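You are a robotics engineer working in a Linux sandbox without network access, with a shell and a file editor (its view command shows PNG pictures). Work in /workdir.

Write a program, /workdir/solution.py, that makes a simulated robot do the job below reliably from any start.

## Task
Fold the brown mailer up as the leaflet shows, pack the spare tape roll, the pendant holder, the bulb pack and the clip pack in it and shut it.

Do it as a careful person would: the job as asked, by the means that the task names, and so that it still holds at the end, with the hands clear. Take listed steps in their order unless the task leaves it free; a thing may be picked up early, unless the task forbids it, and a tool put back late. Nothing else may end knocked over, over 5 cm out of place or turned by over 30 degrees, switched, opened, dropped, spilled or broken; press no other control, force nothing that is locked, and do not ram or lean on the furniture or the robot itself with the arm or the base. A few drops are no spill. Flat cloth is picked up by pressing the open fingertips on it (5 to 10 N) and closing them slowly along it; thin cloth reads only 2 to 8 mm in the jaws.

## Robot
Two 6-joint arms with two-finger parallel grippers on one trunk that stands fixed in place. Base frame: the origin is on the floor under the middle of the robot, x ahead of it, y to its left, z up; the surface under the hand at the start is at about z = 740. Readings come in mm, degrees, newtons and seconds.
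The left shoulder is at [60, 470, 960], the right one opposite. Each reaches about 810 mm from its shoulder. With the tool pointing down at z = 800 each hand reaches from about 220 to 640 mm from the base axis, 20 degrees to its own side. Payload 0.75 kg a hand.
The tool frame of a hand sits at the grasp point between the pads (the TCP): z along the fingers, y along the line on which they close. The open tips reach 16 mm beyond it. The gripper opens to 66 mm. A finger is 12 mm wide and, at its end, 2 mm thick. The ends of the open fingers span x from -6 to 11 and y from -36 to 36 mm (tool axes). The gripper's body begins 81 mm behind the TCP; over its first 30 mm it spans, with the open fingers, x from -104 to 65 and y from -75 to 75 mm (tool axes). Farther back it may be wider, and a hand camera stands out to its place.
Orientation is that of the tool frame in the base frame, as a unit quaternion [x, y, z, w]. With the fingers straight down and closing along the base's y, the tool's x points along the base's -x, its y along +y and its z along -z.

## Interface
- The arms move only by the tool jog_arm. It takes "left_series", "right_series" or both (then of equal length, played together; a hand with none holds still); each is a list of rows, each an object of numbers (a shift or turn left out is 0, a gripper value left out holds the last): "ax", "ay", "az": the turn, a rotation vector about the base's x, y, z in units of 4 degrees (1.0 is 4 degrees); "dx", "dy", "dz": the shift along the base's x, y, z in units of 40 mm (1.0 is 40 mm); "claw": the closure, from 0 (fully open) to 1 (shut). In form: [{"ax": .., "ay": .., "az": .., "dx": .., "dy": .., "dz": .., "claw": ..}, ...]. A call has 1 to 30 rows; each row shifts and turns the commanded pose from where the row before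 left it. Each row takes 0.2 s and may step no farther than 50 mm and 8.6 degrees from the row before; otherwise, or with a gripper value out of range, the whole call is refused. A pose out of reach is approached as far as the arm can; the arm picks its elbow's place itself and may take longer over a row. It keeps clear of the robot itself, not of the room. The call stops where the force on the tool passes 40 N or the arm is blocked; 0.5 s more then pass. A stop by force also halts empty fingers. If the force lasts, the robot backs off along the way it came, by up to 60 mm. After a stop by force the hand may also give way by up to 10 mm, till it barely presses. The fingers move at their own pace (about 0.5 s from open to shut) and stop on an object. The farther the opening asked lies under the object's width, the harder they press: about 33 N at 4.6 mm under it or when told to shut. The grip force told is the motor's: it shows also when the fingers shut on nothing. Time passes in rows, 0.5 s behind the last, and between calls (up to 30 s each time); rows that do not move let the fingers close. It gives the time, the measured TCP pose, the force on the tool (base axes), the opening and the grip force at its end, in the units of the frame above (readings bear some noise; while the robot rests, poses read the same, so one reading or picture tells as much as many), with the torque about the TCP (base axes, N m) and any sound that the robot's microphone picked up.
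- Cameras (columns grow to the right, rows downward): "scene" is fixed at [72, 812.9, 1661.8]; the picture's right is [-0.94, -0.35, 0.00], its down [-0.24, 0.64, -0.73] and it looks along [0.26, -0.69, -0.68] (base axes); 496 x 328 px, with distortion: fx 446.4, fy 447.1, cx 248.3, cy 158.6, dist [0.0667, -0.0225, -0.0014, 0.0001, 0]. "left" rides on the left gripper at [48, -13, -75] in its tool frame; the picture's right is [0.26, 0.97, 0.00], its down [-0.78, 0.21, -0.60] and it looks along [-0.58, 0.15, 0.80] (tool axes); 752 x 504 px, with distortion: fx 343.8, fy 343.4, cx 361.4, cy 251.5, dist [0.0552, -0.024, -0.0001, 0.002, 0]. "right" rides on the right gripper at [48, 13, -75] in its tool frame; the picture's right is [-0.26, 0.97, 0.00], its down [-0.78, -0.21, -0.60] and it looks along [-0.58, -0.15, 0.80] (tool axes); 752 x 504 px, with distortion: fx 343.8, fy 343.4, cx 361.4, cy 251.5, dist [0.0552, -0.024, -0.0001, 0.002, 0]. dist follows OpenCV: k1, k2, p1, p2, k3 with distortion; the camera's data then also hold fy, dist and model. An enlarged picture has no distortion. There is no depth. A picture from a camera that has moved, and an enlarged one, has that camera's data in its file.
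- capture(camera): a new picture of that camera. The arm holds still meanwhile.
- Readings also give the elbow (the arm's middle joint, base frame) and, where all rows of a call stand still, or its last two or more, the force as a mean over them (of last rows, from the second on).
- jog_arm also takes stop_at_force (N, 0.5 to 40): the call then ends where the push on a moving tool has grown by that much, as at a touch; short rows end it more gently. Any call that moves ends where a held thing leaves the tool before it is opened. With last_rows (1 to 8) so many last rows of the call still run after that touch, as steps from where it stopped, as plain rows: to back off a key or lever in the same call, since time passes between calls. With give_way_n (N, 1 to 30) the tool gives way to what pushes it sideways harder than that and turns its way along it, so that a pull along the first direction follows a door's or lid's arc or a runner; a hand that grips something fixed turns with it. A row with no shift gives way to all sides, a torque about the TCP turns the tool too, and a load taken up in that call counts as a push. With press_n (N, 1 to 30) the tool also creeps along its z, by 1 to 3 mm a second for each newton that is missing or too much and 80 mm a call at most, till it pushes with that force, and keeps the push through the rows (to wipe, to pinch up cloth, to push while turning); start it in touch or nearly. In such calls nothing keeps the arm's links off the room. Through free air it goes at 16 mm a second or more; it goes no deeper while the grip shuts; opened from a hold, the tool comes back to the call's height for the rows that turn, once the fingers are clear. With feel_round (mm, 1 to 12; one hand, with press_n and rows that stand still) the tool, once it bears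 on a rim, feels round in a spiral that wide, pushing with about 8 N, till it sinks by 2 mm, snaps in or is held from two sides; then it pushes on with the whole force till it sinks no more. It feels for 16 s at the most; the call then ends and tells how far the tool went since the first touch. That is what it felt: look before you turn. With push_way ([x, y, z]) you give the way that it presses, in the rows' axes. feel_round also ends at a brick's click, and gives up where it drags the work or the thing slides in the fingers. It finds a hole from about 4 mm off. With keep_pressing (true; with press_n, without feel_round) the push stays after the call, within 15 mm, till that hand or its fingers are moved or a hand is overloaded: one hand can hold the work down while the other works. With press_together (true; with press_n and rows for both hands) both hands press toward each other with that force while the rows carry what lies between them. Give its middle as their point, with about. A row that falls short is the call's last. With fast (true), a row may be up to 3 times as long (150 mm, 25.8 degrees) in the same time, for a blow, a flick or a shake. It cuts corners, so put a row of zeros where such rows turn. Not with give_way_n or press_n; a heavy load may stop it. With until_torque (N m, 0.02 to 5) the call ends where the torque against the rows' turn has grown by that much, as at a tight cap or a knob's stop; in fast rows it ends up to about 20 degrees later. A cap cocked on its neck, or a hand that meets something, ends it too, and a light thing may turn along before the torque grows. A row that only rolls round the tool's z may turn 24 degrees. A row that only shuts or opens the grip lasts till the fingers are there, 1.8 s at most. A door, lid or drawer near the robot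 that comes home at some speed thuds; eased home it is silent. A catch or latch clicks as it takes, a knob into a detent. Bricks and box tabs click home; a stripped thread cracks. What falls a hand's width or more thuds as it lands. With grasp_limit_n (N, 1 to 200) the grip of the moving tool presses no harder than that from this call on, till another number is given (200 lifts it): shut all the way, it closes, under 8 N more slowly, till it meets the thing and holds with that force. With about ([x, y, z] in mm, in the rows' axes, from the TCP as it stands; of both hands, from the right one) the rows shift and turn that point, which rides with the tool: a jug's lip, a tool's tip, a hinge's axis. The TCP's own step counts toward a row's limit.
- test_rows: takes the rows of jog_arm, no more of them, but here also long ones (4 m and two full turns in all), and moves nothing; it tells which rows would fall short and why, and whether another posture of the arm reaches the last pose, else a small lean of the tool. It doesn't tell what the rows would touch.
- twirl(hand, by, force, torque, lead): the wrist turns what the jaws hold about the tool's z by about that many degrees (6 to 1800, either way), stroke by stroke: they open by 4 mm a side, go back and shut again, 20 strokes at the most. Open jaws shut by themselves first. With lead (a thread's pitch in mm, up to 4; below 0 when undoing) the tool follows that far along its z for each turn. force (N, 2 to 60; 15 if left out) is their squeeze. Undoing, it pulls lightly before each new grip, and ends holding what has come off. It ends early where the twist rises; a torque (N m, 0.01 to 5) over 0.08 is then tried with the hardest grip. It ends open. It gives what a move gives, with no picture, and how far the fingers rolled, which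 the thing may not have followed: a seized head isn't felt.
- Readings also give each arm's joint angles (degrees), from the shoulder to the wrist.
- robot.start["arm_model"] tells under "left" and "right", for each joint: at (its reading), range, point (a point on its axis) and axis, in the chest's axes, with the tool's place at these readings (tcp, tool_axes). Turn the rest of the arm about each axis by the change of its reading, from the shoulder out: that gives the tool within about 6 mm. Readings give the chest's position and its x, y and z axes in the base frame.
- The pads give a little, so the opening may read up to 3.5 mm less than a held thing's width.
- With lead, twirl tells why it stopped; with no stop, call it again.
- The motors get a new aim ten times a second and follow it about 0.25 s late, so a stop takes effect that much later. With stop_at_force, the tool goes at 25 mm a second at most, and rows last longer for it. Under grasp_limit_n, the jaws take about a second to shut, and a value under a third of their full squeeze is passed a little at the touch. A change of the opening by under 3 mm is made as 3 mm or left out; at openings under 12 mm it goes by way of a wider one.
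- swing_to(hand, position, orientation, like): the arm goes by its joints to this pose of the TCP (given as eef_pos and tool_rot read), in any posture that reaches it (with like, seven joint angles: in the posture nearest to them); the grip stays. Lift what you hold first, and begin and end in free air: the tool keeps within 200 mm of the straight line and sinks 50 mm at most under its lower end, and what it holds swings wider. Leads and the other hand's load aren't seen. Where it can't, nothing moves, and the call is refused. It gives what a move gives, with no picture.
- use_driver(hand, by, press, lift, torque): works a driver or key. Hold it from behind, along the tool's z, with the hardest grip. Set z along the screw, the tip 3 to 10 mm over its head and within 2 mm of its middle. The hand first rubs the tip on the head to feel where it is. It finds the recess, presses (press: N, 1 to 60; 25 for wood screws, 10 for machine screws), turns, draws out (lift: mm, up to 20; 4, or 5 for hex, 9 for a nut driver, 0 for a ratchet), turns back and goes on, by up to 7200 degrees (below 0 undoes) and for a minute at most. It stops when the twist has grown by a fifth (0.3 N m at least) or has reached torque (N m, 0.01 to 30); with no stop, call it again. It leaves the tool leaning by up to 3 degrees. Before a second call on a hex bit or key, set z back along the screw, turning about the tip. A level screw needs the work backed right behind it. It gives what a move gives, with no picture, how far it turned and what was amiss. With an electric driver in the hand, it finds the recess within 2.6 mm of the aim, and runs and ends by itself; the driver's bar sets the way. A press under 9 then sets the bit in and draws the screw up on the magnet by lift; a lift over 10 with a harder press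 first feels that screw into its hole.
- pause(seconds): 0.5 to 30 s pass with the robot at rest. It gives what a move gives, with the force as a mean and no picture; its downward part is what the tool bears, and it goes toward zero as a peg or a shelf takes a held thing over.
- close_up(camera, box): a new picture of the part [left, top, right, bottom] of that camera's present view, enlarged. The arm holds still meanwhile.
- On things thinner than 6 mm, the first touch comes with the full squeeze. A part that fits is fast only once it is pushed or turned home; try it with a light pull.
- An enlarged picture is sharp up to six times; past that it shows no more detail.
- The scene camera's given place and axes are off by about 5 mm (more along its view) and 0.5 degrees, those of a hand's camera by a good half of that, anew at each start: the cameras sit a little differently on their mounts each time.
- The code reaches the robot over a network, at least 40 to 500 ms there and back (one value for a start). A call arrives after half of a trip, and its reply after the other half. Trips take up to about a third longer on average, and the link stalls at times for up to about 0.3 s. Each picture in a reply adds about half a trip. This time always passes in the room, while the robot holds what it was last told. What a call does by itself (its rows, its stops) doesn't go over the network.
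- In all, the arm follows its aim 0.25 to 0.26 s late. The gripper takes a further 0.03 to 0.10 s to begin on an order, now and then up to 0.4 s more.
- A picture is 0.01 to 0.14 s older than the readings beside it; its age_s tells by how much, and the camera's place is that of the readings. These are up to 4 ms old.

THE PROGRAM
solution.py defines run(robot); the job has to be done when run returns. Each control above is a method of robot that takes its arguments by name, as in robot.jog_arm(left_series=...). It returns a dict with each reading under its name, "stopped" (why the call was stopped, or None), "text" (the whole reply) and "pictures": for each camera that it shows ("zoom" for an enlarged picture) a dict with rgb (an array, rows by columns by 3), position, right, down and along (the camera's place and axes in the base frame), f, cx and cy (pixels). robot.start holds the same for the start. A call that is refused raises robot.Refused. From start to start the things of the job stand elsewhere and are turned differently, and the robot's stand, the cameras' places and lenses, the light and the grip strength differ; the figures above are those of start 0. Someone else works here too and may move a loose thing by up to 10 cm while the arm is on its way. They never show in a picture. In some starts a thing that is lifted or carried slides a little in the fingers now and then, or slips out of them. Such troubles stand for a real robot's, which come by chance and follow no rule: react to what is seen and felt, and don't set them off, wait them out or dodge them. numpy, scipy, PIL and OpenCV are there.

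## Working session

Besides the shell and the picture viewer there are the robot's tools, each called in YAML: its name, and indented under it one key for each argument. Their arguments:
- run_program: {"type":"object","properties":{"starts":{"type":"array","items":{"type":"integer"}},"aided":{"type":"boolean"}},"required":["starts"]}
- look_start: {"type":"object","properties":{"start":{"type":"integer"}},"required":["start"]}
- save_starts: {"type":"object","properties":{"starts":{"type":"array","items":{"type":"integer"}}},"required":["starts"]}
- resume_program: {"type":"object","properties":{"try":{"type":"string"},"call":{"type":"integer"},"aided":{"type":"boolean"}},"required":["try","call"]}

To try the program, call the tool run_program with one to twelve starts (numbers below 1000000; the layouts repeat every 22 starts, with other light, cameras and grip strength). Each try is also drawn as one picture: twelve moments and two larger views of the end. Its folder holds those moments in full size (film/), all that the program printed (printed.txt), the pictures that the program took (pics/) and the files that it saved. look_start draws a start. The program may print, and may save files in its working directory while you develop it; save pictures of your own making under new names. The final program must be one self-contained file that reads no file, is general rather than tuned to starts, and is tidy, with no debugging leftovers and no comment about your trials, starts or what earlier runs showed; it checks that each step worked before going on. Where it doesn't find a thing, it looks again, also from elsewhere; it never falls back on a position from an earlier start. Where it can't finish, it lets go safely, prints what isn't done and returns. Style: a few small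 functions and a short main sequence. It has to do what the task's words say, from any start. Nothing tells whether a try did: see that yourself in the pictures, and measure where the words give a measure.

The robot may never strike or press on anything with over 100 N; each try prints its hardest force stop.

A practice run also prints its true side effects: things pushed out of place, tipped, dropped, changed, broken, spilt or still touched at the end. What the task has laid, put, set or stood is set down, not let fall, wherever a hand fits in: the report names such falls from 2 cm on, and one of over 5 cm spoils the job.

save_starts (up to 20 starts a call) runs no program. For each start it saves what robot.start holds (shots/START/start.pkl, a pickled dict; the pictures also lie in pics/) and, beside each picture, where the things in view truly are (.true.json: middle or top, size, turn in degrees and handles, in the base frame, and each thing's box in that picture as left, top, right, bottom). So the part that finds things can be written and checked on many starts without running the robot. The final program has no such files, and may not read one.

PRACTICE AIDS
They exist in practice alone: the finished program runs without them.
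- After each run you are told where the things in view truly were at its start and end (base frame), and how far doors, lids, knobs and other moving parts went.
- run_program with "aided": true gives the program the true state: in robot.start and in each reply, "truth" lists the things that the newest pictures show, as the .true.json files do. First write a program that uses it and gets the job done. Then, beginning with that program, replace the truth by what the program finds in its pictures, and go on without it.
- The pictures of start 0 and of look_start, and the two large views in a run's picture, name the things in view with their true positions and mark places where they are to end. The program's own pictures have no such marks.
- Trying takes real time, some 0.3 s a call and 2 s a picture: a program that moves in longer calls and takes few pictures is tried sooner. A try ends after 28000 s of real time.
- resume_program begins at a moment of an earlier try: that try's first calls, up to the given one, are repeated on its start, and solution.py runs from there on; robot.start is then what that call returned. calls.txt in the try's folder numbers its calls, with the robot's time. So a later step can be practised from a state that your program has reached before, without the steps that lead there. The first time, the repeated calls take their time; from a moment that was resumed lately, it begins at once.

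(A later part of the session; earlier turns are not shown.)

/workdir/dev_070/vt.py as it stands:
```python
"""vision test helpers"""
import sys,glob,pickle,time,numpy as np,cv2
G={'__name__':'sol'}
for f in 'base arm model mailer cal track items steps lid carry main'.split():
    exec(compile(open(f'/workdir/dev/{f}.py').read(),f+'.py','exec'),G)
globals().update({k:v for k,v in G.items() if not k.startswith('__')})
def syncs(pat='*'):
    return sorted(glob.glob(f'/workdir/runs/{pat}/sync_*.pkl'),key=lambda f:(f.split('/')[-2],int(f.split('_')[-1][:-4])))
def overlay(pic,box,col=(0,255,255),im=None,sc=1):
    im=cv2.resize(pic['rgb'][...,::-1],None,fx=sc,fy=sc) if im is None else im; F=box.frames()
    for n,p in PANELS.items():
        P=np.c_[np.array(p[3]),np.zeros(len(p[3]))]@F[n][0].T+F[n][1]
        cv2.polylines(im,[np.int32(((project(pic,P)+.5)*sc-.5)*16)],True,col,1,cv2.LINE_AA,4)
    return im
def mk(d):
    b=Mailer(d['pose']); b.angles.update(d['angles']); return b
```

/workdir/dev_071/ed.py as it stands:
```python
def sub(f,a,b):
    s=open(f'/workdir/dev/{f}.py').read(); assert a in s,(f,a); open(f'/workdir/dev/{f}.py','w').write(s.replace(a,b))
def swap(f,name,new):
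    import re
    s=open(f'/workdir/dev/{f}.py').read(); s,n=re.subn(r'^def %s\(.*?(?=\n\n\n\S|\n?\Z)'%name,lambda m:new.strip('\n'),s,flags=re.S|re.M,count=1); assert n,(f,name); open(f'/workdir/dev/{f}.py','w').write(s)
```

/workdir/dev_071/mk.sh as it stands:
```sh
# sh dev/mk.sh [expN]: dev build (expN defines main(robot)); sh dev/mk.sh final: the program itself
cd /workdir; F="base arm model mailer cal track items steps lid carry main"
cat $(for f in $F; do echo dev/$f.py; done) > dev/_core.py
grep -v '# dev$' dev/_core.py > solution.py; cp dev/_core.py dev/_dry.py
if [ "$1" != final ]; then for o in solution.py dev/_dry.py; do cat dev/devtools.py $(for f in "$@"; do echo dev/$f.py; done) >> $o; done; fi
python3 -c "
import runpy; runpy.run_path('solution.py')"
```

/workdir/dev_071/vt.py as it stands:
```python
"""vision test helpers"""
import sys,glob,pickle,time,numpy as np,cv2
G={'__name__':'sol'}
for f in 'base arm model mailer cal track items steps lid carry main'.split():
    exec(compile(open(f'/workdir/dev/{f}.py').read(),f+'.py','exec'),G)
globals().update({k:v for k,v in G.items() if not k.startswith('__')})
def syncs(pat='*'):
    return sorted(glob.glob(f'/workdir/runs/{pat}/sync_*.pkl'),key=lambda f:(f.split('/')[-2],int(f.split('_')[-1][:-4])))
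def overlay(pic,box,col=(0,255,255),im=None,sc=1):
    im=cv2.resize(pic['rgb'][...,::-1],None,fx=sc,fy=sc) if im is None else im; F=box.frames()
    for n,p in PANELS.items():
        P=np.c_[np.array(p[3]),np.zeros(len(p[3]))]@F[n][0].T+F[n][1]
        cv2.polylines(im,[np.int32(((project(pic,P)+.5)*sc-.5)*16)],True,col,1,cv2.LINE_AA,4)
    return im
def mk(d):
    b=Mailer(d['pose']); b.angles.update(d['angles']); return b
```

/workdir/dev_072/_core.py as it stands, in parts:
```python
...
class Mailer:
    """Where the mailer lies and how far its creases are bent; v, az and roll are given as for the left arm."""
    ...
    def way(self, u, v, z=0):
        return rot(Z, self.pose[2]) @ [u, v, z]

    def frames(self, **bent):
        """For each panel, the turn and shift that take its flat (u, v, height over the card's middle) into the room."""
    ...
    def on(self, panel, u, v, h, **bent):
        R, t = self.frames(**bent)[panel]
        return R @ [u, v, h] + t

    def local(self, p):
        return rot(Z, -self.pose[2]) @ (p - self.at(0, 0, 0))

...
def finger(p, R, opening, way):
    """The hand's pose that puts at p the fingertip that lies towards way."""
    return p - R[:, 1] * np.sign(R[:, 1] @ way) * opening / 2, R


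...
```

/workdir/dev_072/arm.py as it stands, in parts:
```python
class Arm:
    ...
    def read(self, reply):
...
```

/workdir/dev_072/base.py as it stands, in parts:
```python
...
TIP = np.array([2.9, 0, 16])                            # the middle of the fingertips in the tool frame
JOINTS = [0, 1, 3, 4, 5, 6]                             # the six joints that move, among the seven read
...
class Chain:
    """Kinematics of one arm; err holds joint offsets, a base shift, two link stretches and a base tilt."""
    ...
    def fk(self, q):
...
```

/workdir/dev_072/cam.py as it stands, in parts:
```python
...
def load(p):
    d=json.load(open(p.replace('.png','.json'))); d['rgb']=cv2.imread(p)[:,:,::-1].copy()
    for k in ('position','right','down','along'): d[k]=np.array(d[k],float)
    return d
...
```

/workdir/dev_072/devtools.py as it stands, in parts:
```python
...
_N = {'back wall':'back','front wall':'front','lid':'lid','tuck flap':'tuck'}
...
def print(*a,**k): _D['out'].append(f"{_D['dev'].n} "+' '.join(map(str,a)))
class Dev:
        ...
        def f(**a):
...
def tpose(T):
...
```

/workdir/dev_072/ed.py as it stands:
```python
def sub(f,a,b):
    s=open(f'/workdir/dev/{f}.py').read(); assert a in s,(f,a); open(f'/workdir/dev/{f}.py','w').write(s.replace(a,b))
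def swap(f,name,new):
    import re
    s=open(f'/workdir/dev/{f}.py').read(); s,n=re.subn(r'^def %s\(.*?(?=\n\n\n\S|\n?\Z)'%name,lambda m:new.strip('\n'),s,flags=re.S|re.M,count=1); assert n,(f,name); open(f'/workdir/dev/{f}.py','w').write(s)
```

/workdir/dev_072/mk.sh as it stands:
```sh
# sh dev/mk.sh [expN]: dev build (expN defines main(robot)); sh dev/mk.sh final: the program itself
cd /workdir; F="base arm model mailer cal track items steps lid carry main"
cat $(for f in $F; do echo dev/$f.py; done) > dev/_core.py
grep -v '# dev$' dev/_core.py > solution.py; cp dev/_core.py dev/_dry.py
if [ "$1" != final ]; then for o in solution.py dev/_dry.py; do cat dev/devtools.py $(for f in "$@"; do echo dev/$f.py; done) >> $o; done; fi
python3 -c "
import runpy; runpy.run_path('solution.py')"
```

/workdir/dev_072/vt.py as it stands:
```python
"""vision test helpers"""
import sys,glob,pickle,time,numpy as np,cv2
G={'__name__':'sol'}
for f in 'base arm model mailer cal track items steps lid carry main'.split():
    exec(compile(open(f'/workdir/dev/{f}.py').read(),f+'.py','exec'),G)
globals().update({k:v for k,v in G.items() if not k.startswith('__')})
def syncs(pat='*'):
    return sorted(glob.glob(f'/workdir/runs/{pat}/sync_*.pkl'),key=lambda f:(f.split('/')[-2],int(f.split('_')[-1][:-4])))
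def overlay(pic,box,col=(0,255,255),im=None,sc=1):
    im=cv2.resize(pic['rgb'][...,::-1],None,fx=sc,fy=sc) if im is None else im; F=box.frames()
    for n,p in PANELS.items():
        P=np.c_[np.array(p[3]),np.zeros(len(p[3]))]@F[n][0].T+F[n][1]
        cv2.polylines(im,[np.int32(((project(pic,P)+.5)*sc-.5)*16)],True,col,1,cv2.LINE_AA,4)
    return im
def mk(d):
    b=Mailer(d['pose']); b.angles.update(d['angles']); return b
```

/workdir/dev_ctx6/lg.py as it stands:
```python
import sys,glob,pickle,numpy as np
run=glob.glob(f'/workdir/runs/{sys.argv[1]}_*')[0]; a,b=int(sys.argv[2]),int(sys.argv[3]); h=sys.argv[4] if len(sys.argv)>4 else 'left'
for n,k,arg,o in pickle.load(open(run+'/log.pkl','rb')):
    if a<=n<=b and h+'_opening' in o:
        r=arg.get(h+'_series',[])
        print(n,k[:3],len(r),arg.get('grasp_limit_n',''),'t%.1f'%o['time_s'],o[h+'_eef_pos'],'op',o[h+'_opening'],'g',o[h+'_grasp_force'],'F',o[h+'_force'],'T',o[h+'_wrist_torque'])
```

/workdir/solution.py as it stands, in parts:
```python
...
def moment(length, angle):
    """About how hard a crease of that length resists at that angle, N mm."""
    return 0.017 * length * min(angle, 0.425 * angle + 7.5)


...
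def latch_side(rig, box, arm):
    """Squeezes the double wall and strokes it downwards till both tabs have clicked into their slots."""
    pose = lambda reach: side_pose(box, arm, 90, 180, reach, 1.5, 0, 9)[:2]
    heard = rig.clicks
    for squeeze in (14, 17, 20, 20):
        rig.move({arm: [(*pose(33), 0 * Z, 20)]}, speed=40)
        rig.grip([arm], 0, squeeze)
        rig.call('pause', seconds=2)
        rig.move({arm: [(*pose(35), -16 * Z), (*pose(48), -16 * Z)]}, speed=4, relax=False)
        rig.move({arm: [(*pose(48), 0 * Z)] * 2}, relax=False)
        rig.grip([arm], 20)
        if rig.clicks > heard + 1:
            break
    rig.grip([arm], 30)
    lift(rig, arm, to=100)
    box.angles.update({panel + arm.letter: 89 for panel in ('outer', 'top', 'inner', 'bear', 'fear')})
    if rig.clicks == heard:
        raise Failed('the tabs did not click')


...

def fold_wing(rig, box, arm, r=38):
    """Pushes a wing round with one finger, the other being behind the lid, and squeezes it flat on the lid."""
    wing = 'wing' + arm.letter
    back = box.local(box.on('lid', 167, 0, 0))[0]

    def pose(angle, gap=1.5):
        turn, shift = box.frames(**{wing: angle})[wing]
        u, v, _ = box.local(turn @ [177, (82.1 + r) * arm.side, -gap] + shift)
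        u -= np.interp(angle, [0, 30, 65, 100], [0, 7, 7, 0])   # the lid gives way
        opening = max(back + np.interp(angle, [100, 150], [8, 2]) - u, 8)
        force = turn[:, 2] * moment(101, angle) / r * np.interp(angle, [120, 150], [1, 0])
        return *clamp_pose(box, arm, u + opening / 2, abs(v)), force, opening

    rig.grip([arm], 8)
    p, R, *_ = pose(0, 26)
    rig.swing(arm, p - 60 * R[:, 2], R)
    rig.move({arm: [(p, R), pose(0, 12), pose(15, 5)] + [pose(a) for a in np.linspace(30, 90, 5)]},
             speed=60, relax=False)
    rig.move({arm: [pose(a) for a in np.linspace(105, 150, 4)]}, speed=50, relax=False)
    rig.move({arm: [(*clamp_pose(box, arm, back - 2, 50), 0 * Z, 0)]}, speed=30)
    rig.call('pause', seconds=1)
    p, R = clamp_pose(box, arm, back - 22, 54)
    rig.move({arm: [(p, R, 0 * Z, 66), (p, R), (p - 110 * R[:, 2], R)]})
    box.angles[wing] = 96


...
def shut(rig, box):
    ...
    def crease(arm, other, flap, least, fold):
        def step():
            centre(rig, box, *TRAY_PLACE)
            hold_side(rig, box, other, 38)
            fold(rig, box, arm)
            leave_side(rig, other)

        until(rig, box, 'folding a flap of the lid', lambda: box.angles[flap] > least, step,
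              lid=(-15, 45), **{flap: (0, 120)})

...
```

View /workdir/runs/072_start131/film.png

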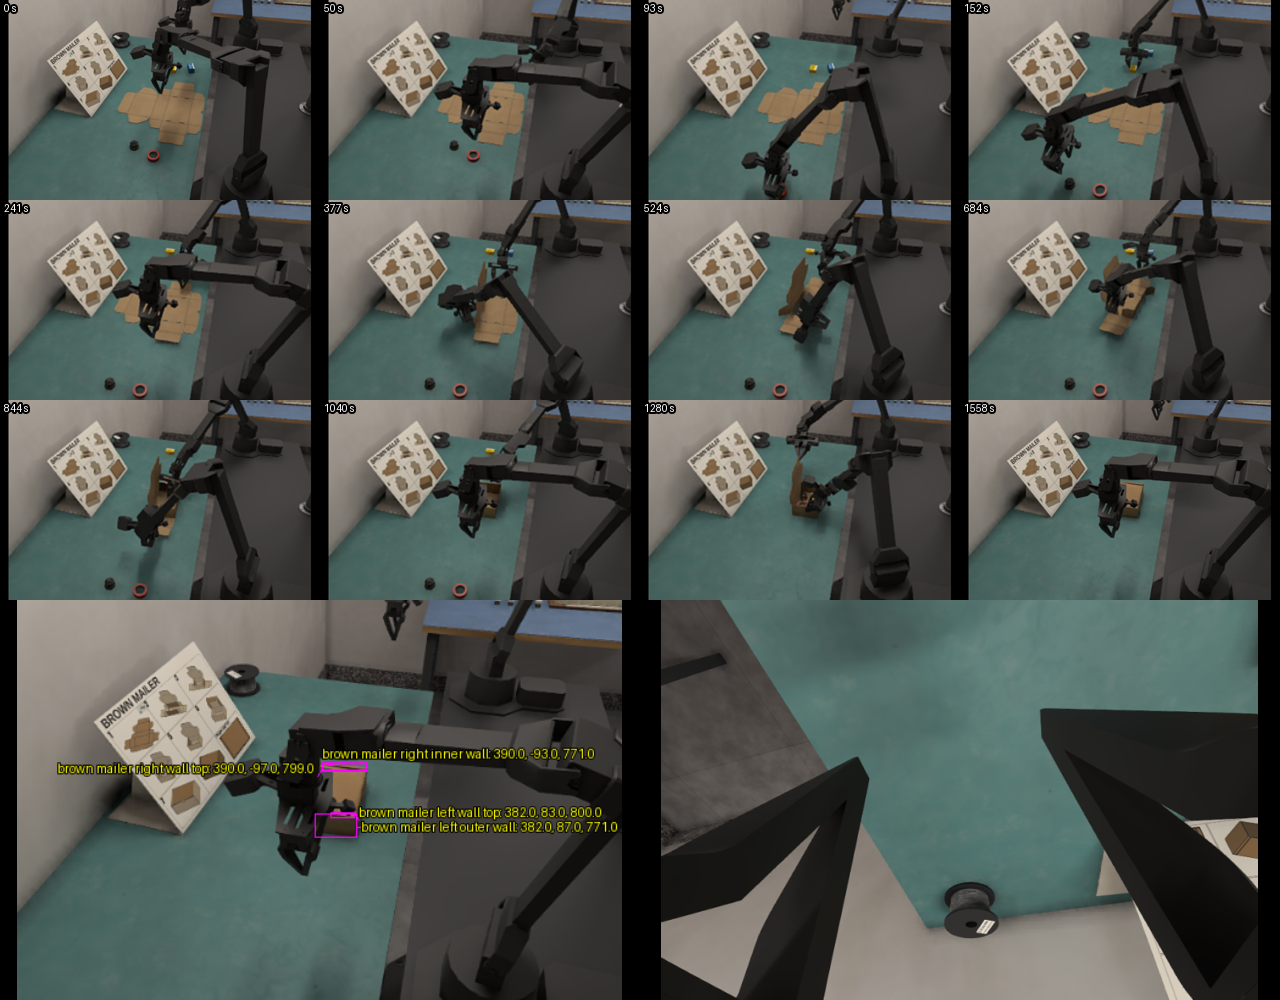

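```bash
cd /workdir && tail -22 runs/072_start131/dev.txt | cut -c1-170; python3 - <<'E'
import pickle,glob,numpy as np
for d in ['/workdir/runs/072_start131','/workdir/runs/070_start112']:
    last={};T={}
    print(d)
    for n,k,a,o in pickle.load(open(d+'/log.pkl','rb')):
        w=[x.split(':')[0] for x in o['where']]
        T={t['name']:t for t in o.get('truth',[])}
        b=T.get('brown mailer')
        if n<700 or not b: continue
        if b.get('tilt',0)>2: print(n,'tilt',b['tilt'],w)
        for nm,t in T.items():
            if 'mailer' in nm or not any(x in nm for x in('tape','pendant','bulb','clip')): continue
            c=np.array(t['centre'])-b['centre']
            if abs(c[1])<80 and c[2]<22:
                if nm in last and np.linalg.norm(c-last[nm])>4: print(n,nm,last[nm],c,b['centre'],b['yaw'],w)
                last[nm]=c
E
```

```text
599 fold_side 2 821 [393   3   2] e [-2.3  5.   0.4] innerL=92(85) innerR=2(10)
623 fold 1 432 [393   2   3] e [-2.8  5.8  0.4] front=88 back=87 innerL=91(86) outerR=31? topR=2 innerR=11
634   !heard ['latch_side:1156', 'move:302'] click, click
650 fold_side 2 830 [394   2   3] e [-2.4  4.7  0.6] front=89 back=88 innerL=91(86) outerR=89 topR=85(81) innerR=97
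668 fold_side 2 811 [391   2   3] e [-3.6  5.   0.8] innerL=92(86) innerR=92(86)
689 centre 2 881 [383  -2   3] e [-2.2  5.1  0.7] innerR=92(86)
693 item tape roll [369.9 480.7   2. ] e [-8.1  5.7  0. ]
716 pack 2 847 [383   0   2] e [-2.6  5.   0.6] innerR=92(86)
720 item pendant holder [480.9 480.4   3.5] e [-7.1  7.4  0. ]
743 pack 2 842 [382   0   3] e [-2.9  5.1  0.7] innerR=92(86)
747 item bulb pack [ 369.9 -480.4   -0.2] e [1.9 3.6 0.8]
773 pack 2 837 [382   0   2] e [-2.8  5.   0.7] innerR=92(86)
777 item clip pack [ 483.4 -478.3   -0.2] e [ 2.4  4.7 -0.2]
802 pack 2 846 [383   0   2] e [-2.6  5.1  0.7] innerR=92(86)
831 crease 2 932 [384  -1   3] e [-2.8  4.9  0.6] lid=3 tuck=56(58) innerR=91(86) bearR=95(90)
858 crease 2 1013 [390  -2   4] e [-2.6  5.1  0.6] lid=-0 innerR=91(86) bearR=96(90) fearR=95(90) wingR=57(61)
883 centre 2 969 [381  -3   3] e [-2.4  5.1  0.8] innerR=92(86) bearR=96(90) fearR=95(90)
908 crease 2 925 [380  -1   3] e [-2.6  5.1  0.4] lid=-0 tuck=55(45) innerR=92(86) bearR=96(90) fearR=96(90) wingR=58(61)
935 crease 2 995 [382   0   3] e [-2.3  4.9  0.5] lid=1 tuck=45 innerR=91(86) bearR=97(90) fearR=97(90) wingR=97
960 crease 2 1008 [383  -1   3] e [-2.7  5.5  0.7] lid=1 fearL=94(90) wingL=97 bearR=98(90) fearR=98(90)
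993 shut 2 809 [383  -2   3] e [-2.6  4.9  0.7] lid=92 tuck=84(88) fearL=94(90) fearR=98(90)
993 The mailer is folded, packed and shut.
/workdir/runs/072_start131
762 bulb pack [-25.  34.  20.] [-24.  34.  16.] [385.0, -5.0, 742.0] -88.0 ['step', 'pack_item', 'release', 'grip']
844 spare tape roll [23. 32. 10.] [19. 35. 10.] [403.0, -1.0, 742.0] -80.0 ['attempt', 'step', 'fold_wing', 'move']
844 pendant holder [ 32. -34.  17.] [ 36. -29.  18.] [403.0, -1.0, 742.0] -80.0 ['attempt', 'step', 'fold_wing', 'move']
844 bulb pack [-25.  33.  16.] [-29.  30.  17.] [403.0, -1.0, 742.0] -80.0 ['attempt', 'step', 'fold_wing', 'move']
844 clip pack [-19. -35.  12.] [-15. -37.  13.] [403.0, -1.0, 742.0] -80.0 ['attempt', 'step', 'fold_wing', 'move']
847 spare tape roll [18. 36. 10.] [24. 34. 10.] [392.0, -7.0, 742.0] -86.0 ['attempt', 'step', 'fold_wing', 'move']
847 bulb pack [-30.  30.  16.] [-24.  34.  16.] [392.0, -7.0, 742.0] -86.0 ['attempt', 'step', 'fold_wing', 'move']
894 tilt 7 ['attempt', 'step', 'fold_wing', 'move']
894 spare tape roll [24. 34.  9.] [22. 36.  6.] [395.0, -4.0, 753.0] -82.0 ['attempt', 'step', 'fold_wing', 'move']
894 bulb pack [-24.  34.  15.] [-27.  33.  12.] [395.0, -4.0, 753.0] -82.0 ['attempt', 'step', 'fold_wing', 'move']
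894 clip pack [-13. -34.  13.] [-11. -34.  17.] [395.0, -4.0, 753.0] -82.0 ['attempt', 'step', 'fold_wing', 'move']
895 tilt 8 ['attempt', 'step', 'fold_wing', 'move']
895 pendant holder [ 38. -29.  18.] [ 35. -19.  21.] [392.0, -4.0, 755.0] -84.0 ['attempt', 'step', 'fold_wing', 'move']
896 tilt 8 ['crease', 'attempt', 'step', 'fold_wing']
897 spare tape roll [22. 37.  5.] [18. 32. 10.] [383.0, -6.0, 742.0] -87.0 ['attempt', 'step', 'fold_wing', 'move']
897 pendant holder [ 35. -19.  21.] [ 18. -26.  17.] [383.0, -6.0, 742.0] -87.0 ['attempt', 'step', 'fold_wing', 'move']
897 bulb pack [-27.  34.  11.] [-30.  33.  16.] [383.0, -6.0, 742.0] -87.0 ['attempt', 'step', 'fold_wing', 'move']
897 clip pack [-14. -32.  17.] [-30. -32.  12.] [383.0, -6.0, 742.0] -87.0 ['attempt', 'step', 'fold_wing', 'move']
/workdir/runs/070_start112
959 spare tape roll [22. 31. 10.] [23. 27. 10.] [366.0, -2.0, 742.0] -94.0 ['attempt', 'step', 'fold_wing', 'move']
959 pendant holder [ 31. -35.  17.] [ 22. -39.  18.] [366.0, -2.0, 742.0] -94.0 ['attempt', 'step', 'fold_wing', 'move']
959 clip pack [-16. -33.  12.] [-23. -31.  12.] [366.0, -2.0, 742.0] -94.0 ['attempt', 'step', 'fold_wing', 'move']
963 pendant holder [ 23. -38.  17.] [ 19. -41.  18.] [373.0, -2.0, 742.0] -89.0 ['attempt', 'step', 'fold_wing', 'move']
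1012 spare tape roll [19. 27. 10.] [14. 30. 10.] [360.0, -4.0, 741.0] -81.0 ['attempt', 'step', 'fold_wing', 'move']
1012 pendant holder [ 19. -40.  17.] [ 22. -37.  18.] [360.0, -4.0, 741.0] -81.0 ['attempt', 'step', 'fold_wing', 'move']
1012 bulb pack [-24.  30.  16.] [-29.  26.  17.] [360.0, -4.0, 741.0] -81.0 ['attempt', 'step', 'fold_wing', 'move']
1012 clip pack [-22. -32.  12.] [-19. -35.  13.] [360.0, -4.0, 741.0] -81.0 ['attempt', 'step', 'fold_wing', 'move']
```

```bash
cd /workdir && cat dev/lg.py; python3 dev/lg.py 072 131 838 850 r wingR lid tuck back; python3 dev/lg.py 072 131 889 898 r wingR lid tuck back;  python3 dev/lg.py 072 131 914 924 r wingR lid tuck back
```

```text
"""lg.py RUN START a b hand [angles...]: calls with true angles, fingertip lag"""
import sys; sys.path.insert(0,'/workdir/dev')
from vt import *
exec(open('/workdir/dev/devtools.py').read().split("_D={")[0])
run=f'/workdir/runs/{sys.argv[1]}_start{sys.argv[2]}'; a,b=int(sys.argv[3]),int(sys.argv[4]); h={'l':'left','r':'right'}[sys.argv[5][0]]; names=sys.argv[6:]
ck=sorted(glob.glob(run+'/ck_*.pkl'),key=os.path.getmtime)[-1]; A=pickle.load(open(ck,'rb'))[4][h=='right']; ch=Chain.__new__(Chain); ch.__dict__.update(A['true'])
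i=lambda v:str(np.round(v).astype(int).tolist()).replace(' ','')
for n,k,arg,o in pickle.load(open(run+'/log.pkl','rb')):
    if a<=n<=b and h+'_opening' in o and (h+'_series' in arg or arg.get('hand')==h or k=='pause'):
        p,R=ch.fk(np.array(o[h+'_joint angles'])[JOINTS])[:2]; p=p+R@TIP; T=o.get('truth',[]); ang={_N[t['name'][13:]]:t['now'] for t in T if 'now' in t}; m=[t for t in T if t['name']=='brown mailer']
        w=[x for x in o['where'] if x.split(':')[0] not in('move','swing','command','grip','settle','carry')]
        print(n,w[-1] if w else '',k[:3],len(arg.get(h+'_series',[])),i(p-[0,0,740]),'lag',i(p-o['goal'][h][0]),'op',o[h+'_opening'],'F',i(o[h+'_force']),f"M{i(m[0]['centre'][:2])}{m[0]['yaw']+90:.0f}t{m[0]['tilt']}" if m else '',*[f'{x}={ang[x]:.0f}' for x in names if x in ang],(o['stopped'] or '')[11:60])
841 fold_wing:1226 jog 1 [328,-432,261] lag [-2,-2,1] op 9.0 F [1,0,-1] M[387,-8]3t0 lid=1 tuck=58 back=90 
842 fold_wing:1228 swi 0 [480,-164,141] lag [150,266,-119] op 9.0 F [-5,-3,2] M[387,-9]3t0 wingR=0 lid=1 back=90 
843 fold_wing:1229 jog 15 [424,-76,105] lag [-5,7,1] op 49.6 F [-3,-6,3] M[388,-7]3t0 wingR=98 lid=-0 
844 fold_wing:1231 jog 4 [448,-59,107] lag [14,-10,3] op 48.5 F [-3,-14,5] M[403,-1]10t1 wingR=108 lid=0 
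845 fold_wing:1232 jog 4 [451,-57,105] lag [10,-9,1] op 48.5 F [-2,-9,2] M[405,0]11t0 wingR=108 lid=1 
846 fold_wing:1233 pau 0 [451,-57,106] lag [10,-9,2] op 48.5 F [-2,-9,2] M[405,0]11t0 wingR=108 lid=1 
847 fold_wing:1235 jog 9 [424,-143,169] lag [-2,-2,-1] op 65.9 F [0,-1,-1] M[392,-7]4t0 wingR=61 lid=0 back=90 
891 fold_wing:1226 jog 1 [328,-432,261] lag [-2,-2,1] op 7.2 F [1,0,-1] M[383,-8]2t0 lid=0 tuck=59 back=90 
892 fold_wing:1228 swi 0 [475,-166,141] lag [145,264,-119] op 7.2 F [-4,-2,2] M[383,-8]2t0 wingR=61 lid=0 back=90 
893 fold_wing:1229 jog 15 [423,-80,107] lag [-2,4,3] op 47.4 F [-2,-8,2] M[386,-7]4t2 wingR=92 
894 fold_wing:1231 jog 4 [447,-64,105] lag [18,-14,1] op 23.4 F [-1,-12,3] M[395,-4]8t7 wingR=102 
895 fold_wing:1232 jog 4 [455,-65,105] lag [18,-15,1] op 0.0 F [2,-12,2] M[392,-4]6t8 wingR=66 
896 fold_wing:1233 pau 0 [455,-65,106] lag [18,-15,2] op 0.0 F [2,-12,2] M[392,-4]6t8 wingR=65 
897 fold_wing:1235 jog 9 [421,-144,168] lag [0,-1,-2] op 65.9 F [1,1,-2] M[383,-6]3t0 wingR=61 lid=-0 back=91 
918 fold_wing:1226 jog 1 [328,-432,261] lag [-2,-2,1] op 8.2 F [5,1,2] M[383,-5]3t0 lid=-0 tuck=45 back=91 
919 fold_wing:1228 swi 0 [476,-164,141] lag [146,266,-119] op 8.2 F [-5,-2,1] M[383,-5]3t0 wingR=61 lid=-0 back=91 
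920 fold_wing:1229 jog 15 [421,-73,107] lag [-4,9,3] op 47.2 F [-4,-5,2] M[383,-6]3t0 wingR=105 lid=-0 
921 fold_wing:1231 jog 4 [435,-50,105] lag [6,-2,1] op 20.3 F [-4,-6,2] M[385,-4]4t0 wingR=152 lid=1 tuck=46 
922 fold_wing:1232 jog 4 [439,-49,105] lag [2,-1,1] op 6.4 F [-1,-2,0] M[384,-4]3t0 wingR=172 lid=0 tuck=46 
923 fold_wing:1233 pau 0 [439,-48,106] lag [3,-1,2] op 6.4 F [0,-3,1] M[384,-4]3t0 wingR=172 lid=0 tuck=46 
924 fold_wing:1235 jog 9 [422,-142,169] lag [0,-2,-1] op 65.8 F [-2,-1,-2] M[384,-5]3t0 wingR=96 lid=-0 back=90 
```

```bash
cd /workdir && cat > dev/wing.py <<'E'
import sys; sys.path.insert(0,'/workdir/dev')
from vt import *
exec(open('/workdir/dev/devtools.py').read().split("_D={")[0])
for run in sorted(sum([glob.glob(f'/workdir/runs/{r}_start*') for r in sys.argv[1:]],[])):
    ck=sorted(glob.glob(run+'/ck_*.pkl'),key=lambda f:int(f.split('_')[-1][:-4]))[-1]; AA=pickle.load(open(ck,'rb'))[4]
    S={int(f.split('_')[-1][:-4]):f for f in glob.glob(run+'/sync_*.pkl')}
    log=pickle.load(open(run+'/log.pkl','rb')); out=[]
    for j,(n,k,arg,o) in enumerate(log):
        if k=='swing_to' and any(x.startswith('fold_wing') for x in o['where']) and 'resume' not in ''.join(o['where']):
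            h=arg['hand']; s=1 if h=='left' else -1; L='L' if s>0 else 'R'
            ch=Chain.__new__(Chain); ch.__dict__.update(AA[h=='right']['true'])
            sy=pickle.load(open(S[max(x for x in S if x<n)],'rb')); e=sy['est'][0]-sy['pose']
            ang=lambda o:{_N[t['name'][13:]]:t['now'] for t in o.get('truth',[]) if 'now' in t}
            o0=o; o=log[j+1][3]; a={**sy['angles'],**ang(o0),**ang(o)}
            b0=Mailer(tpose(o0['truth'])+e,{**sy['angles'],**ang(o0)}); b=Mailer(tpose(o['truth'])+e,a); est=Mailer(*sy['est'])
            p,R=ch.fk(np.array(o[h+'_joint angles'])[JOINTS])[:2]; p=p+R@TIP; f=finger(p,R,-o[h+'_opening'],-b.way(1,0))[0]
            Rw,t=b.frames()['wing'+L]; loc=Rw.T@(f-t)
            d=est.local(b0.on('lid',177,82*s,0))-est.local(est.on('lid',177,82*s,0))
            end=[ang(x[3]).get('wing'+L,0) for x in log[j+1:j+6]]
            out.append(f"{L} from{ang(o0).get('wing'+L,-1):.0f} w{a['wing'+L]:.0f} u{loc[0]:.0f} r{abs(loc[1])-82.1:.0f} lid{a['lid']:.0f} d[{d[0]:.0f},{d[1]*s:.0f}] max{max(end):.0f}"+('***' if max(end)<165 else ''))
    print(run[-12:],' | '.join(out))
E
python3 dev/wing.py 070 071 072
```

```text
Traceback (most recent call last):
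  File "/workdir/dev/wing.py", line 15, in <module>
    b0=Mailer(tpose(o0['truth'])+e,{**sy['angles'],**ang(o0)}); b=Mailer(tpose(o['truth'])+e,a); est=Mailer(*sy['est'])
              ^^^^^
NameError: name 'tpose' is not defined
```

```bash
cd /workdir && sed -i "3a exec('def tpose'+open('/workdir/dev/devtools.py').read().split('def tpose')[1].split('def ckpt')[0])" dev/wing.py && python3 dev/wing.py 070 071 072
```

```text
070_start100 R from-0 w109 u162 r49 lid-0 d[0,3] max172 | L from1 w108 u162 r42 lid-0 d[0,3] max172
070_start101 R from0 w109 u163 r41 lid-0 d[1,2] max172 | L from1 w103 u162 r39 lid0 d[-0,1] max172
070_start102 R from0 w110 u162 r44 lid-0 d[0,2] max172 | L from1 w106 u162 r42 lid0 d[0,1] max172
070_start103 R from0 w106 u163 r46 lid-0 d[0,1] max172 | L from1 w101 u163 r43 lid1 d[0,2] max172
070_start104 R from0 w109 u162 r47 lid-0 d[0,3] max172 | L from1 w102 u162 r41 lid0 d[0,-0] max172
070_start107 R from0 w107 u162 r42 lid-1 d[0,3] max172 | L from1 w103 u161 r43 lid0 d[0,0] max172
070_start110 R from0 w104 u161 r44 lid-0 d[-0,3] max172 | L from1 w101 u161 r40 lid0 d[-0,0] max172
070_start111 R from0 w104 u161 r42 lid0 d[-0,2] max172 | L from1 w104 u162 r43 lid0 d[0,1] max172
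070_start112 R from0 w15 u166 r-8 lid13 d[-1,1] max16*** | R from15 w105 u167 r43 lid7 d[0,1] max172 | L from1 w9 u169 r-7 lid22 d[0,1] max12*** | L from9 w100 u170 r45 lid9 d[1,0] max172
070_start113 R from0 w105 u161 r43 lid0 d[-0,2] max172 | L from1 w108 u162 r41 lid-0 d[1,2] max172
070_start114 R from-0 w108 u164 r43 lid-0 d[0,0] max172 | L from1 w106 u161 r44 lid0 d[1,2] max172
070_start115 R from0 w108 u161 r44 lid-0 d[0,1] max172 | L from1 w101 u163 r43 lid0 d[0,2] max172
071_start105 R from-0 w104 u163 r46 lid-0 d[1,1] max172 | L from1 w103 u162 r42 lid0 d[0,3] max172
071_start108 R from0 w106 u163 r44 lid0 d[0,1] max172 | L from4 w103 u162 r46 lid1 d[1,2] max172
071_start112 R from-0 w106 u162 r48 lid-0 d[0,2] max172 | L from1 w100 u161 r46 lid1 d[1,0] max172
071_start115 R from0 w107 u164 r47 lid0 d[-0,3] max172 | L from1 w103 u162 r45 lid0 d[1,2] max172
071_start116 R from0 w107 u162 r44 lid-0 d[0,2] max172 | L from1 w105 u162 r49 lid0 d[1,2] max172
071_start117 R from0 w105 u162 r47 lid-0 d[0,2] max172 | L from1 w104 u162 r43 lid0 d[0,1] max172
071_start118 R from0 w105 u159 r49 lid-0 d[0,2] max172 | L from1 w103 u162 r44 lid0 d[1,1] max172
071_start119 R from0 w106 u163 r46 lid0 d[0,1] max172 | L from1 w103 u162 r46 lid0 d[1,2] max172
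071_start120 R from0 w104 u159 r42 lid-0 d[-1,1] max172 | L from1 w99 u162 r45 lid1 d[1,-0] max172
071_start121 R from0 w101 u163 r43 lid0 d[-0,1] max172 | L from1 w100 u165 r40 lid3 d[-0,0] max172
072_start122 R from-0 w108 u163 r47 lid-0 d[0,2] max172 | L from1 w106 u161 r46 lid0 d[1,4] max172
072_start123 R from-0 w103 u163 r50 lid0 d[1,1] max172 | L from1 w100 u163 r41 lid0 d[-0,0] max172
072_start124 R from0 w108 u163 r48 lid-0 d[1,2] max172 | L from1 w106 u162 r42 lid0 d[-0,2] max172
072_start125 R from0 w105 u161 r47 lid-0 d[0,2] max172 | L from1 w106 u162 r42 lid0 d[-0,1] max172
072_start126 R from0 w103 u162 r48 lid-0 d[1,3] max172 | L from1 w100 u163 r36 lid4 d[-1,0] max172
072_start127 R from0 w105 u163 r44 lid-0 d[0,3] max172 | L from1 w101 u165 r38 lid3 d[-0,0] max172
072_start128 R from0 w104 u162 r47 lid0 d[0,1] max172 | L from1 w100 u162 r45 lid1 d[1,0] max172
072_start129 R from-0 w104 u163 r46 lid-0 d[0,2] max172 | L from1 w100 u162 r42 lid1 d[-0,-0] max172
072_start130 R from0 w108 u160 r44 lid-1 d[0,2] max172 | L from1 w103 u162 r43 lid0 d[1,2] max172
072_start131 R from0 w98 u160 r48 lid-0 d[0,3] max108*** | R from61 w92 u163 r47 lid0 d[1,0] max102*** | R from61 w105 u163 r43 lid-0 d[0,-0] max172 | L from1 w99 u160 r47 lid-0 d[1,-0] max172
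```

```bash
cd /workdir && cat > dev/count.py <<'E'
import pickle,glob,sys
N=dict(drag=None,pinch_up=4,scoop_wall=2,crease_wall=2,fold_ear=4,stand_wall=None,scoop_side=2,raise_side=2,catch_side=0,press_side=2,take=8,fold_tuck=1,fold_wing=2,shut_lid=1,hold_side=4,calibrate=18)
for d in sorted(sum([glob.glob(f'/workdir/runs/{r}_start*') for r in sys.argv[1:]],[])):
    c=dict.fromkeys(N,0); st=0
    for n,k,a,o in pickle.load(open(d+'/log.pkl','rb')):
        w=[x.split(':')[0] for x in o['where']]
        if k=='pause' and 'latch_side' in w: st+=1
        if k=='swing_to' and 'swing' in w and 'park' not in w:
            f=w[w.index('swing')-1]
            if f in c: c[f]+=1
    c['drag']//=2
    print(d[-12:],*[f'{k}={v}' for k,v in c.items() if v!=N[k]],f'strokes={st}'*(st!=2))
E
python3 dev/count.py 070 071 072
```

```text
070_start100 drag=3 stand_wall=2 take=9 hold_side=6 calibrate=16 strokes=4
070_start101 drag=3 stand_wall=2 hold_side=6 calibrate=16 strokes=4
070_start102 drag=1 stand_wall=2 hold_side=5 calibrate=17 strokes=3
070_start103 drag=4 stand_wall=2 hold_side=5 calibrate=16 strokes=5
070_start104 drag=3 stand_wall=2 hold_side=5 calibrate=16 strokes=4
070_start107 drag=3 stand_wall=2 hold_side=5 calibrate=16 strokes=4
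070_start110 drag=3 stand_wall=2 hold_side=5 calibrate=17 strokes=4
070_start111 drag=3 pinch_up=5 stand_wall=2 hold_side=6 calibrate=16 strokes=4
070_start112 drag=9 stand_wall=2 fold_wing=4 hold_side=8 calibrate=16 strokes=3
070_start113 drag=4 stand_wall=2 hold_side=6 strokes=5
070_start114 drag=4 stand_wall=2 hold_side=6 calibrate=17 strokes=3
070_start115 drag=2 stand_wall=3 hold_side=5 calibrate=16 strokes=4
071_start105 drag=4 stand_wall=2 hold_side=5 calibrate=16 strokes=3
071_start108 drag=5 stand_wall=2 hold_side=5 calibrate=17 strokes=4
071_start112 drag=4 stand_wall=2 hold_side=5 calibrate=16 strokes=4
071_start115 drag=3 stand_wall=3 hold_side=5 calibrate=16 strokes=4
071_start116 drag=2 stand_wall=2 hold_side=5 calibrate=16 strokes=4
071_start117 drag=4 stand_wall=2 hold_side=5 calibrate=17 strokes=4
071_start118 drag=3 stand_wall=2 hold_side=5 calibrate=17 strokes=4
071_start119 drag=3 stand_wall=2 hold_side=5 calibrate=16 strokes=6
071_start120 drag=3 stand_wall=2 calibrate=17 strokes=4
071_start121 drag=3 stand_wall=2 hold_side=5 calibrate=17 strokes=4
072_start122 drag=3 stand_wall=2 hold_side=6 calibrate=16 strokes=3
072_start123 drag=3 stand_wall=2 hold_side=5 calibrate=16 strokes=3
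072_start124 drag=2 stand_wall=2 hold_side=6 calibrate=17 strokes=4
072_start125 drag=2 stand_wall=2 hold_side=5 calibrate=17 strokes=4
072_start126 drag=3 stand_wall=2 hold_side=5 calibrate=16 strokes=4
072_start127 drag=2 stand_wall=2 hold_side=5 calibrate=16 strokes=5
072_start128 drag=2 stand_wall=2 hold_side=5 calibrate=16 strokes=4
072_start129 drag=3 stand_wall=2 hold_side=5 calibrate=16 strokes=4
072_start130 drag=4 stand_wall=2 hold_side=5 calibrate=17 strokes=4
072_start131 drag=3 stand_wall=2 fold_wing=4 hold_side=8 calibrate=17 
```

```bash
cd /workdir && python3 - <<'E'
import pickle,glob,sys
for d in sorted(glob.glob('/workdir/runs/07[012]_start*')):
    out=''
    for n,k,a,o in pickle.load(open(d+'/log.pkl','rb')):
        w=[x.split(':')[0] for x in o['where']]
        if k=='pause' and 'latch_side' in w: out+='s'
        if k=='pause' and 'press_side' in w: out+='P '
        if o.get('heard'): out+='['+('' if 'latch_side' in w else w[-2][:6]+':')+o['heard'].replace('click','c').replace(', ','')+']'
    print(d[-12:],out)
E
```

```text
070_start100 ss[cc]P ss[cc]P 
070_start101 ss[cc]P ss[cc]P 
070_start102 ss[cc]P s[cc]P 
070_start103 ss[cc]P sss[cc]P 
070_start104 ss[cc]P ss[cc]P 
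070_start107 ss[cc]P ss[cc]P 
070_start110 ss[cc]P ss[cc]P 
070_start111 ss[cc]P ss[cc]P 
070_start112 ss[cc]P s[cc]P 
070_start113 ss[cc]P sss[cc]P 
070_start114 s[cc]P ss[cc]P 
070_start115 ss[cc]P ss[cc]P 
071_start105 ss[cc]P s[cc]P 
071_start108 ss[cc]P ss[cc]P 
071_start112 ss[cc]P ss[cc]P 
071_start115 ss[cc]P ss[cc]P 
071_start116 ss[cc]P ss[cc]P 
071_start117 ss[cc]P ss[cc]P 
071_start118 ss[cc]P ss[cc]P 
071_start119 sss[cc]P sss[cc]P 
071_start120 ss[cc]P ss[cc]P 
071_start121 ss[cc]P ss[cc]P 
072_start122 s[cc]P ss[cc]P 
072_start123 s[cc]P ss[cc]P 
072_start124 ss[cc]P ss[cc]P 
072_start125 ss[cc]P ss[cc]P 
072_start126 ss[cc]P ss[cc]P 
072_start127 ss[cc]P sss[cc]P 
072_start128 ss[cc]P ss[cc]P 
072_start129 ss[cc]P ss[cc]P 
072_start130 ss[cc]P ss[cc]P 
072_start131 s[cc]P s[cc]P 
```

```bash
cd /workdir && python3 - <<'E'
import pickle,glob,sys,subprocess
for run,st,side in (('072','127','r'),('071','119','l')):
    ns=[n for n,k,a,o in pickle.load(open(f'/workdir/runs/{run}_start{st}/log.pkl','rb')) if any(x.startswith('latch_side') for x in o['where']) and k=='jog_arm' and {'l':'left','r':'right'}[side]+'_series' in a]
    print(subprocess.run(['python3','dev/lg.py',run,st,str(ns[0]),str(ns[-1]),side,*[x+side.upper() for x in('outer','top','inner')],'back','front'],capture_output=True,text=True).stdout)
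E
```

```text
607 latch_side:1153 jog 4 [388,-90,24] lag [-1,3,-2] op 22.7 F [0,2,-2] M[392,-4]0t1 outerR=89 topR=97 innerR=63 front=88 
608 latch_side:1154 jog 1 [388,-90,24] lag [-1,3,-2] op 22.4 F [-1,0,-2] M[392,-4]0t1 outerR=89 topR=96 innerR=65 front=88 
609 latch_side:1155 pau 0 [388,-91,24] lag [-1,2,-2] op 21.9 F [0,0,-1] M[392,-4]0t1 outerR=89 topR=95 innerR=67 front=88 
610 latch_side:1156 jog 20 [384,-91,20] lag [-5,2,8] op 21.9 F [-2,-7,27] M[390,-4]-1t0 outerR=89 topR=93 innerR=70 front=88 
611 latch_side:1157 jog 2 [392,-89,20] lag [3,4,9] op 21.9 F [-2,2,9] M[395,-3]0t0 outerR=89 topR=92 innerR=70 front=88 
612 latch_side:1158 jog 1 [392,-89,20] lag [3,5,9] op 22.1 F [-2,1,12] M[395,-3]0t0 outerR=89 topR=92 innerR=70 front=88 
613 latch_side:1153 jog 4 [388,-92,24] lag [-2,1,-2] op 21.3 F [0,0,-3] M[392,-6]0t1 outerR=89 topR=89 innerR=75 front=88 
614 latch_side:1154 jog 1 [388,-92,25] lag [-1,1,-1] op 19.4 F [-2,-3,-1] M[392,-5]0t2 outerR=89 topR=85 innerR=81 front=88 
615 latch_side:1155 pau 0 [389,-92,26] lag [0,1,-1] op 17.3 F [2,1,-1] M[393,-5]0t2 outerR=89 topR=80 innerR=89 front=88 
616 latch_side:1156 jog 20 [384,-93,19] lag [-5,0,7] op 14.0 F [0,-6,26] M[390,-4]-2t0 outerR=90 topR=71 innerR=102 front=88 
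617 latch_side:1157 jog 2 [390,-93,18] lag [1,0,6] op 8.9 F [-4,-10,8] M[394,-1]-1t0 outerR=90 topR=69 innerR=111 front=88 
618 latch_side:1158 jog 1 [389,-94,14] lag [0,-1,2] op 19.7 F [-3,-5,2] M[394,-1]-1t0 outerR=90 topR=76 innerR=103 front=88 
619 latch_side:1153 jog 4 [387,-94,25] lag [-2,-1,-2] op 19.7 F [-1,-1,0] M[394,-1]-1t0 outerR=90 topR=77 innerR=102 front=88 
620 latch_side:1154 jog 1 [388,-94,26] lag [-2,-1,-1] op 8.4 F [0,-2,0] M[394,-1]-1t0 outerR=90 topR=78 innerR=102 front=88 
621 latch_side:1155 pau 0 [388,-94,26] lag [-1,-1,-1] op 8.4 F [0,-3,0] M[394,-1]0t0 outerR=90 topR=78 innerR=103 front=88 
622 latch_side:1156 jog 20 [387,-93,24] lag [-2,0,13] op 8.9 F [-3,-10,34] M[394,-1]-1t0 outerR=90 topR=80 innerR=100 front=89 
623 latch_side:1157 jog 2 [392,-90,24] lag [2,3,12] op 8.6 F [-8,-10,14] M[397,2]0t0 outerR=90 topR=80 innerR=100 front=89 
624 latch_side:1158 jog 1 [390,-91,16] lag [0,2,5] op 19.7 F [-3,-6,2] M[395,0]0t0 outerR=90 topR=80 innerR=99 front=89 
625 latch_side:1161 jog 1 [390,-89,16] lag [1,4,4] op 29.7 F [-3,-6,2] M[395,0]0t0 outerR=90 topR=80 innerR=99 front=89 
626 lift:846 jog 7 [388,-91,98] lag [-2,2,-2] op 29.7 F [3,5,-1] M[395,-1]0t0 outerR=90 topR=80 innerR=99 

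560 latch_side:1153 jog 4 [383,89,24] lag [-2,-4,-2] op 22.3 F [3,-6,-3] M[392,11]4t1 outerL=89 topL=94 innerL=68 back=90 front=88 
561 latch_side:1154 jog 1 [383,90,24] lag [-2,-3,-2] op 21.7 F [2,-5,-3] M[392,11]4t1 outerL=89 topL=93 innerL=70 back=90 front=88 
562 latch_side:1155 pau 0 [383,90,25] lag [-2,-3,-2] op 21.1 F [1,-4,-2] M[392,11]4t1 outerL=89 topL=91 innerL=72 back=90 front=88 
563 latch_side:1156 jog 20 [380,91,20] lag [-5,-2,9] op 20.5 F [-1,4,27] M[391,11]5t0 outerL=89 topL=88 innerL=76 back=90 front=88 
564 latch_side:1157 jog 2 [386,89,20] lag [1,-4,9] op 20.1 F [-4,3,10] M[394,8]4t0 outerL=89 topL=87 innerL=78 back=89 front=88 
565 latch_side:1158 jog 1 [386,89,20] lag [1,-3,8] op 21.1 F [-1,2,0] M[395,9]4t0 outerL=89 topL=88 innerL=77 back=89 front=88 
566 latch_side:1153 jog 4 [383,93,22] lag [-2,0,-4] op 20.8 F [2,-2,-4] M[392,13]4t1 outerL=89 topL=86 innerL=78 back=90 front=88 
567 latch_side:1154 jog 1 [383,94,22] lag [-2,1,-4] op 19.2 F [0,0,-2] M[392,13]4t1 outerL=89 topL=83 innerL=83 back=90 front=88 
568 latch_side:1155 pau 0 [384,94,23] lag [-1,1,-3] op 17.4 F [1,0,-2] M[393,13]4t1 outerL=89 topL=79 innerL=89 back=90 front=88 
569 latch_side:1156 jog 20 [379,93,16] lag [-6,1,4] op 16.1 F [0,4,25] M[390,12]6t0 outerL=90 topL=74 innerL=97 back=90 front=88 
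570 latch_side:1157 jog 2 [385,91,16] lag [0,-2,4] op 10.8 F [-3,4,4] M[394,7]4t0 outerL=90 topL=70 innerL=108 back=90 front=88 
571 latch_side:1158 jog 1 [383,92,13] lag [-2,-1,1] op 19.8 F [-3,5,1] M[395,6]5t0 outerL=90 topL=70 innerL=109 back=90 front=88 
572 latch_side:1153 jog 4 [383,93,26] lag [-2,0,0] op 19.8 F [1,-2,0] M[395,6]5t0 outerL=90 topL=70 innerL=109 back=90 front=88 
573 latch_side:1154 jog 1 [383,92,27] lag [-1,-1,0] op 8.4 F [0,0,0] M[395,7]5t0 outerL=90 topL=70 innerL=110 back=90 front=87 
574 latch_side:1155 pau 0 [384,91,27] lag [-1,-1,1] op 8.4 F [3,-4,0] M[395,6]4t0 outerL=90 topL=70 innerL=110 back=90 front=87 
575 latch_side:1156 jog 20 [382,91,24] lag [-3,-2,13] op 9.0 F [-2,7,30] M[394,6]5t0 outerL=90 topL=80 innerL=100 back=90 front=88 
576 latch_side:1157 jog 2 [386,88,24] lag [1,-5,13] op 8.7 F [-6,6,13] M[397,3]5t0 outerL=90 topL=80 innerL=100 back=90 front=88 
577 latch_side:1158 jog 1 [385,89,16] lag [0,-4,4] op 19.8 F [-1,0,3] M[398,2]5t0 outerL=90 topL=80 innerL=99 back=90 front=88 
578 latch_side:1161 jog 1 [384,90,14] lag [-1,-3,2] op 29.8 F [-2,2,2] M[398,2]5t0 outerL=90 topL=80 innerL=99 back=90 front=88 
579 lift:846 jog 7 [384,91,102] lag [-1,-1,2] op 29.8 F [0,0,0] M[398,2]5t0 outerL=90 topL=80 innerL=99 back=90 front=88 
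```

```bash
cd /workdir && python3 - <<'E'
import sys; sys.path.insert(0,'dev')
from ed import *
sub('steps',"for squeeze in (14, 17, 20, 20):","for squeeze in (14, 17, 20, 20, 24, 24):")
sub('lid',"def fold_wing(rig, box, arm, r=38):","def fold_wing(rig, box, arm):")
sub('lid',"""        u, v, _ = box.local(turn @ [177, (82.1 + r) * arm.side, -gap] + shift)
""","""        r = np.interp(angle, [60, 90], [38, 31])                # at last well short of the wing's edge
        u, v, _ = box.local(turn @ [177, (82.1 + r) * arm.side, -gap] + shift)
""")
sub('lid',"moment(101, angle) / r *","moment(101, angle) / 38 *")
sub('main',"""lambda: box.angles[flap] > least, step,
              lid""","""lambda: box.angles[flap] > least, step, tries=4,
              lid""")
E
sh dev/mk.sh && python3 dev/fake.py 2>&1 | grep -E "dry|Mail|mail|wing|Error" | grep -v -E "drag|crease_wall|pin|turn_wall"; grep -n "def fold_wing" -A26 solution.py
```

```text
The mailer is folded, packed and shut.
dry ok, rows 1562 sum 632097.33
  fold_wing:1236 rfinger-lid-2 rfinger-wingR-2 lfinger-lid-2 lfinger-wingL-2
  fold_wing:1237 rfinger-lid-6 rfinger-wingR-6 lfinger-lid-6 lfinger-wingL-6
1213:def fold_wing(rig, box, arm):
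1214-    """Pushes a wing round with one finger, the other being behind the lid, and squeezes it flat on the lid."""
1215-    wing = 'wing' + arm.letter
1216-    back = box.local(box.on('lid', 167, 0, 0))[0]
1217-
1218-    def pose(angle, gap=1.5):
1219-        turn, shift = box.frames(**{wing: angle})[wing]
1220-        r = np.interp(angle, [60, 90], [38, 31])                # at last well short of the wing's edge
1221-        u, v, _ = box.local(turn @ [177, (82.1 + r) * arm.side, -gap] + shift)
1222-        u -= np.interp(angle, [0, 30, 65, 100], [0, 7, 7, 0])   # the lid gives way
1223-        opening = max(back + np.interp(angle, [100, 150], [8, 2]) - u, 8)
1224-        force = turn[:, 2] * moment(101, angle) / 38 * np.interp(angle, [120, 150], [1, 0])
1225-        return *clamp_pose(box, arm, u + opening / 2, abs(v)), force, opening
1226-
1227-    rig.grip([arm], 8)
1228-    p, R, *_ = pose(0, 26)
1229-    rig.swing(arm, p - 60 * R[:, 2], R)
1230-    rig.move({arm: [(p, R), pose(0, 12), pose(15, 5)] + [pose(a) for a in np.linspace(30, 90, 5)]},
1231-             speed=60, relax=False)
1232-    rig.move({arm: [pose(a) for a in np.linspace(105, 150, 4)]}, speed=50, relax=False)
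1233-    rig.move({arm: [(*clamp_pose(box, arm, back - 2, 50), 0 * Z, 0)]}, speed=30)
1234-    rig.call('pause', seconds=1)
1235-    p, R = clamp_pose(box, arm, back - 22, 54)
1236-    rig.move({arm: [(p, R, 0 * Z, 66), (p, R), (p - 110 * R[:, 2], R)]})
1237-    box.angles[wing] = 96
1238-
1239-
```

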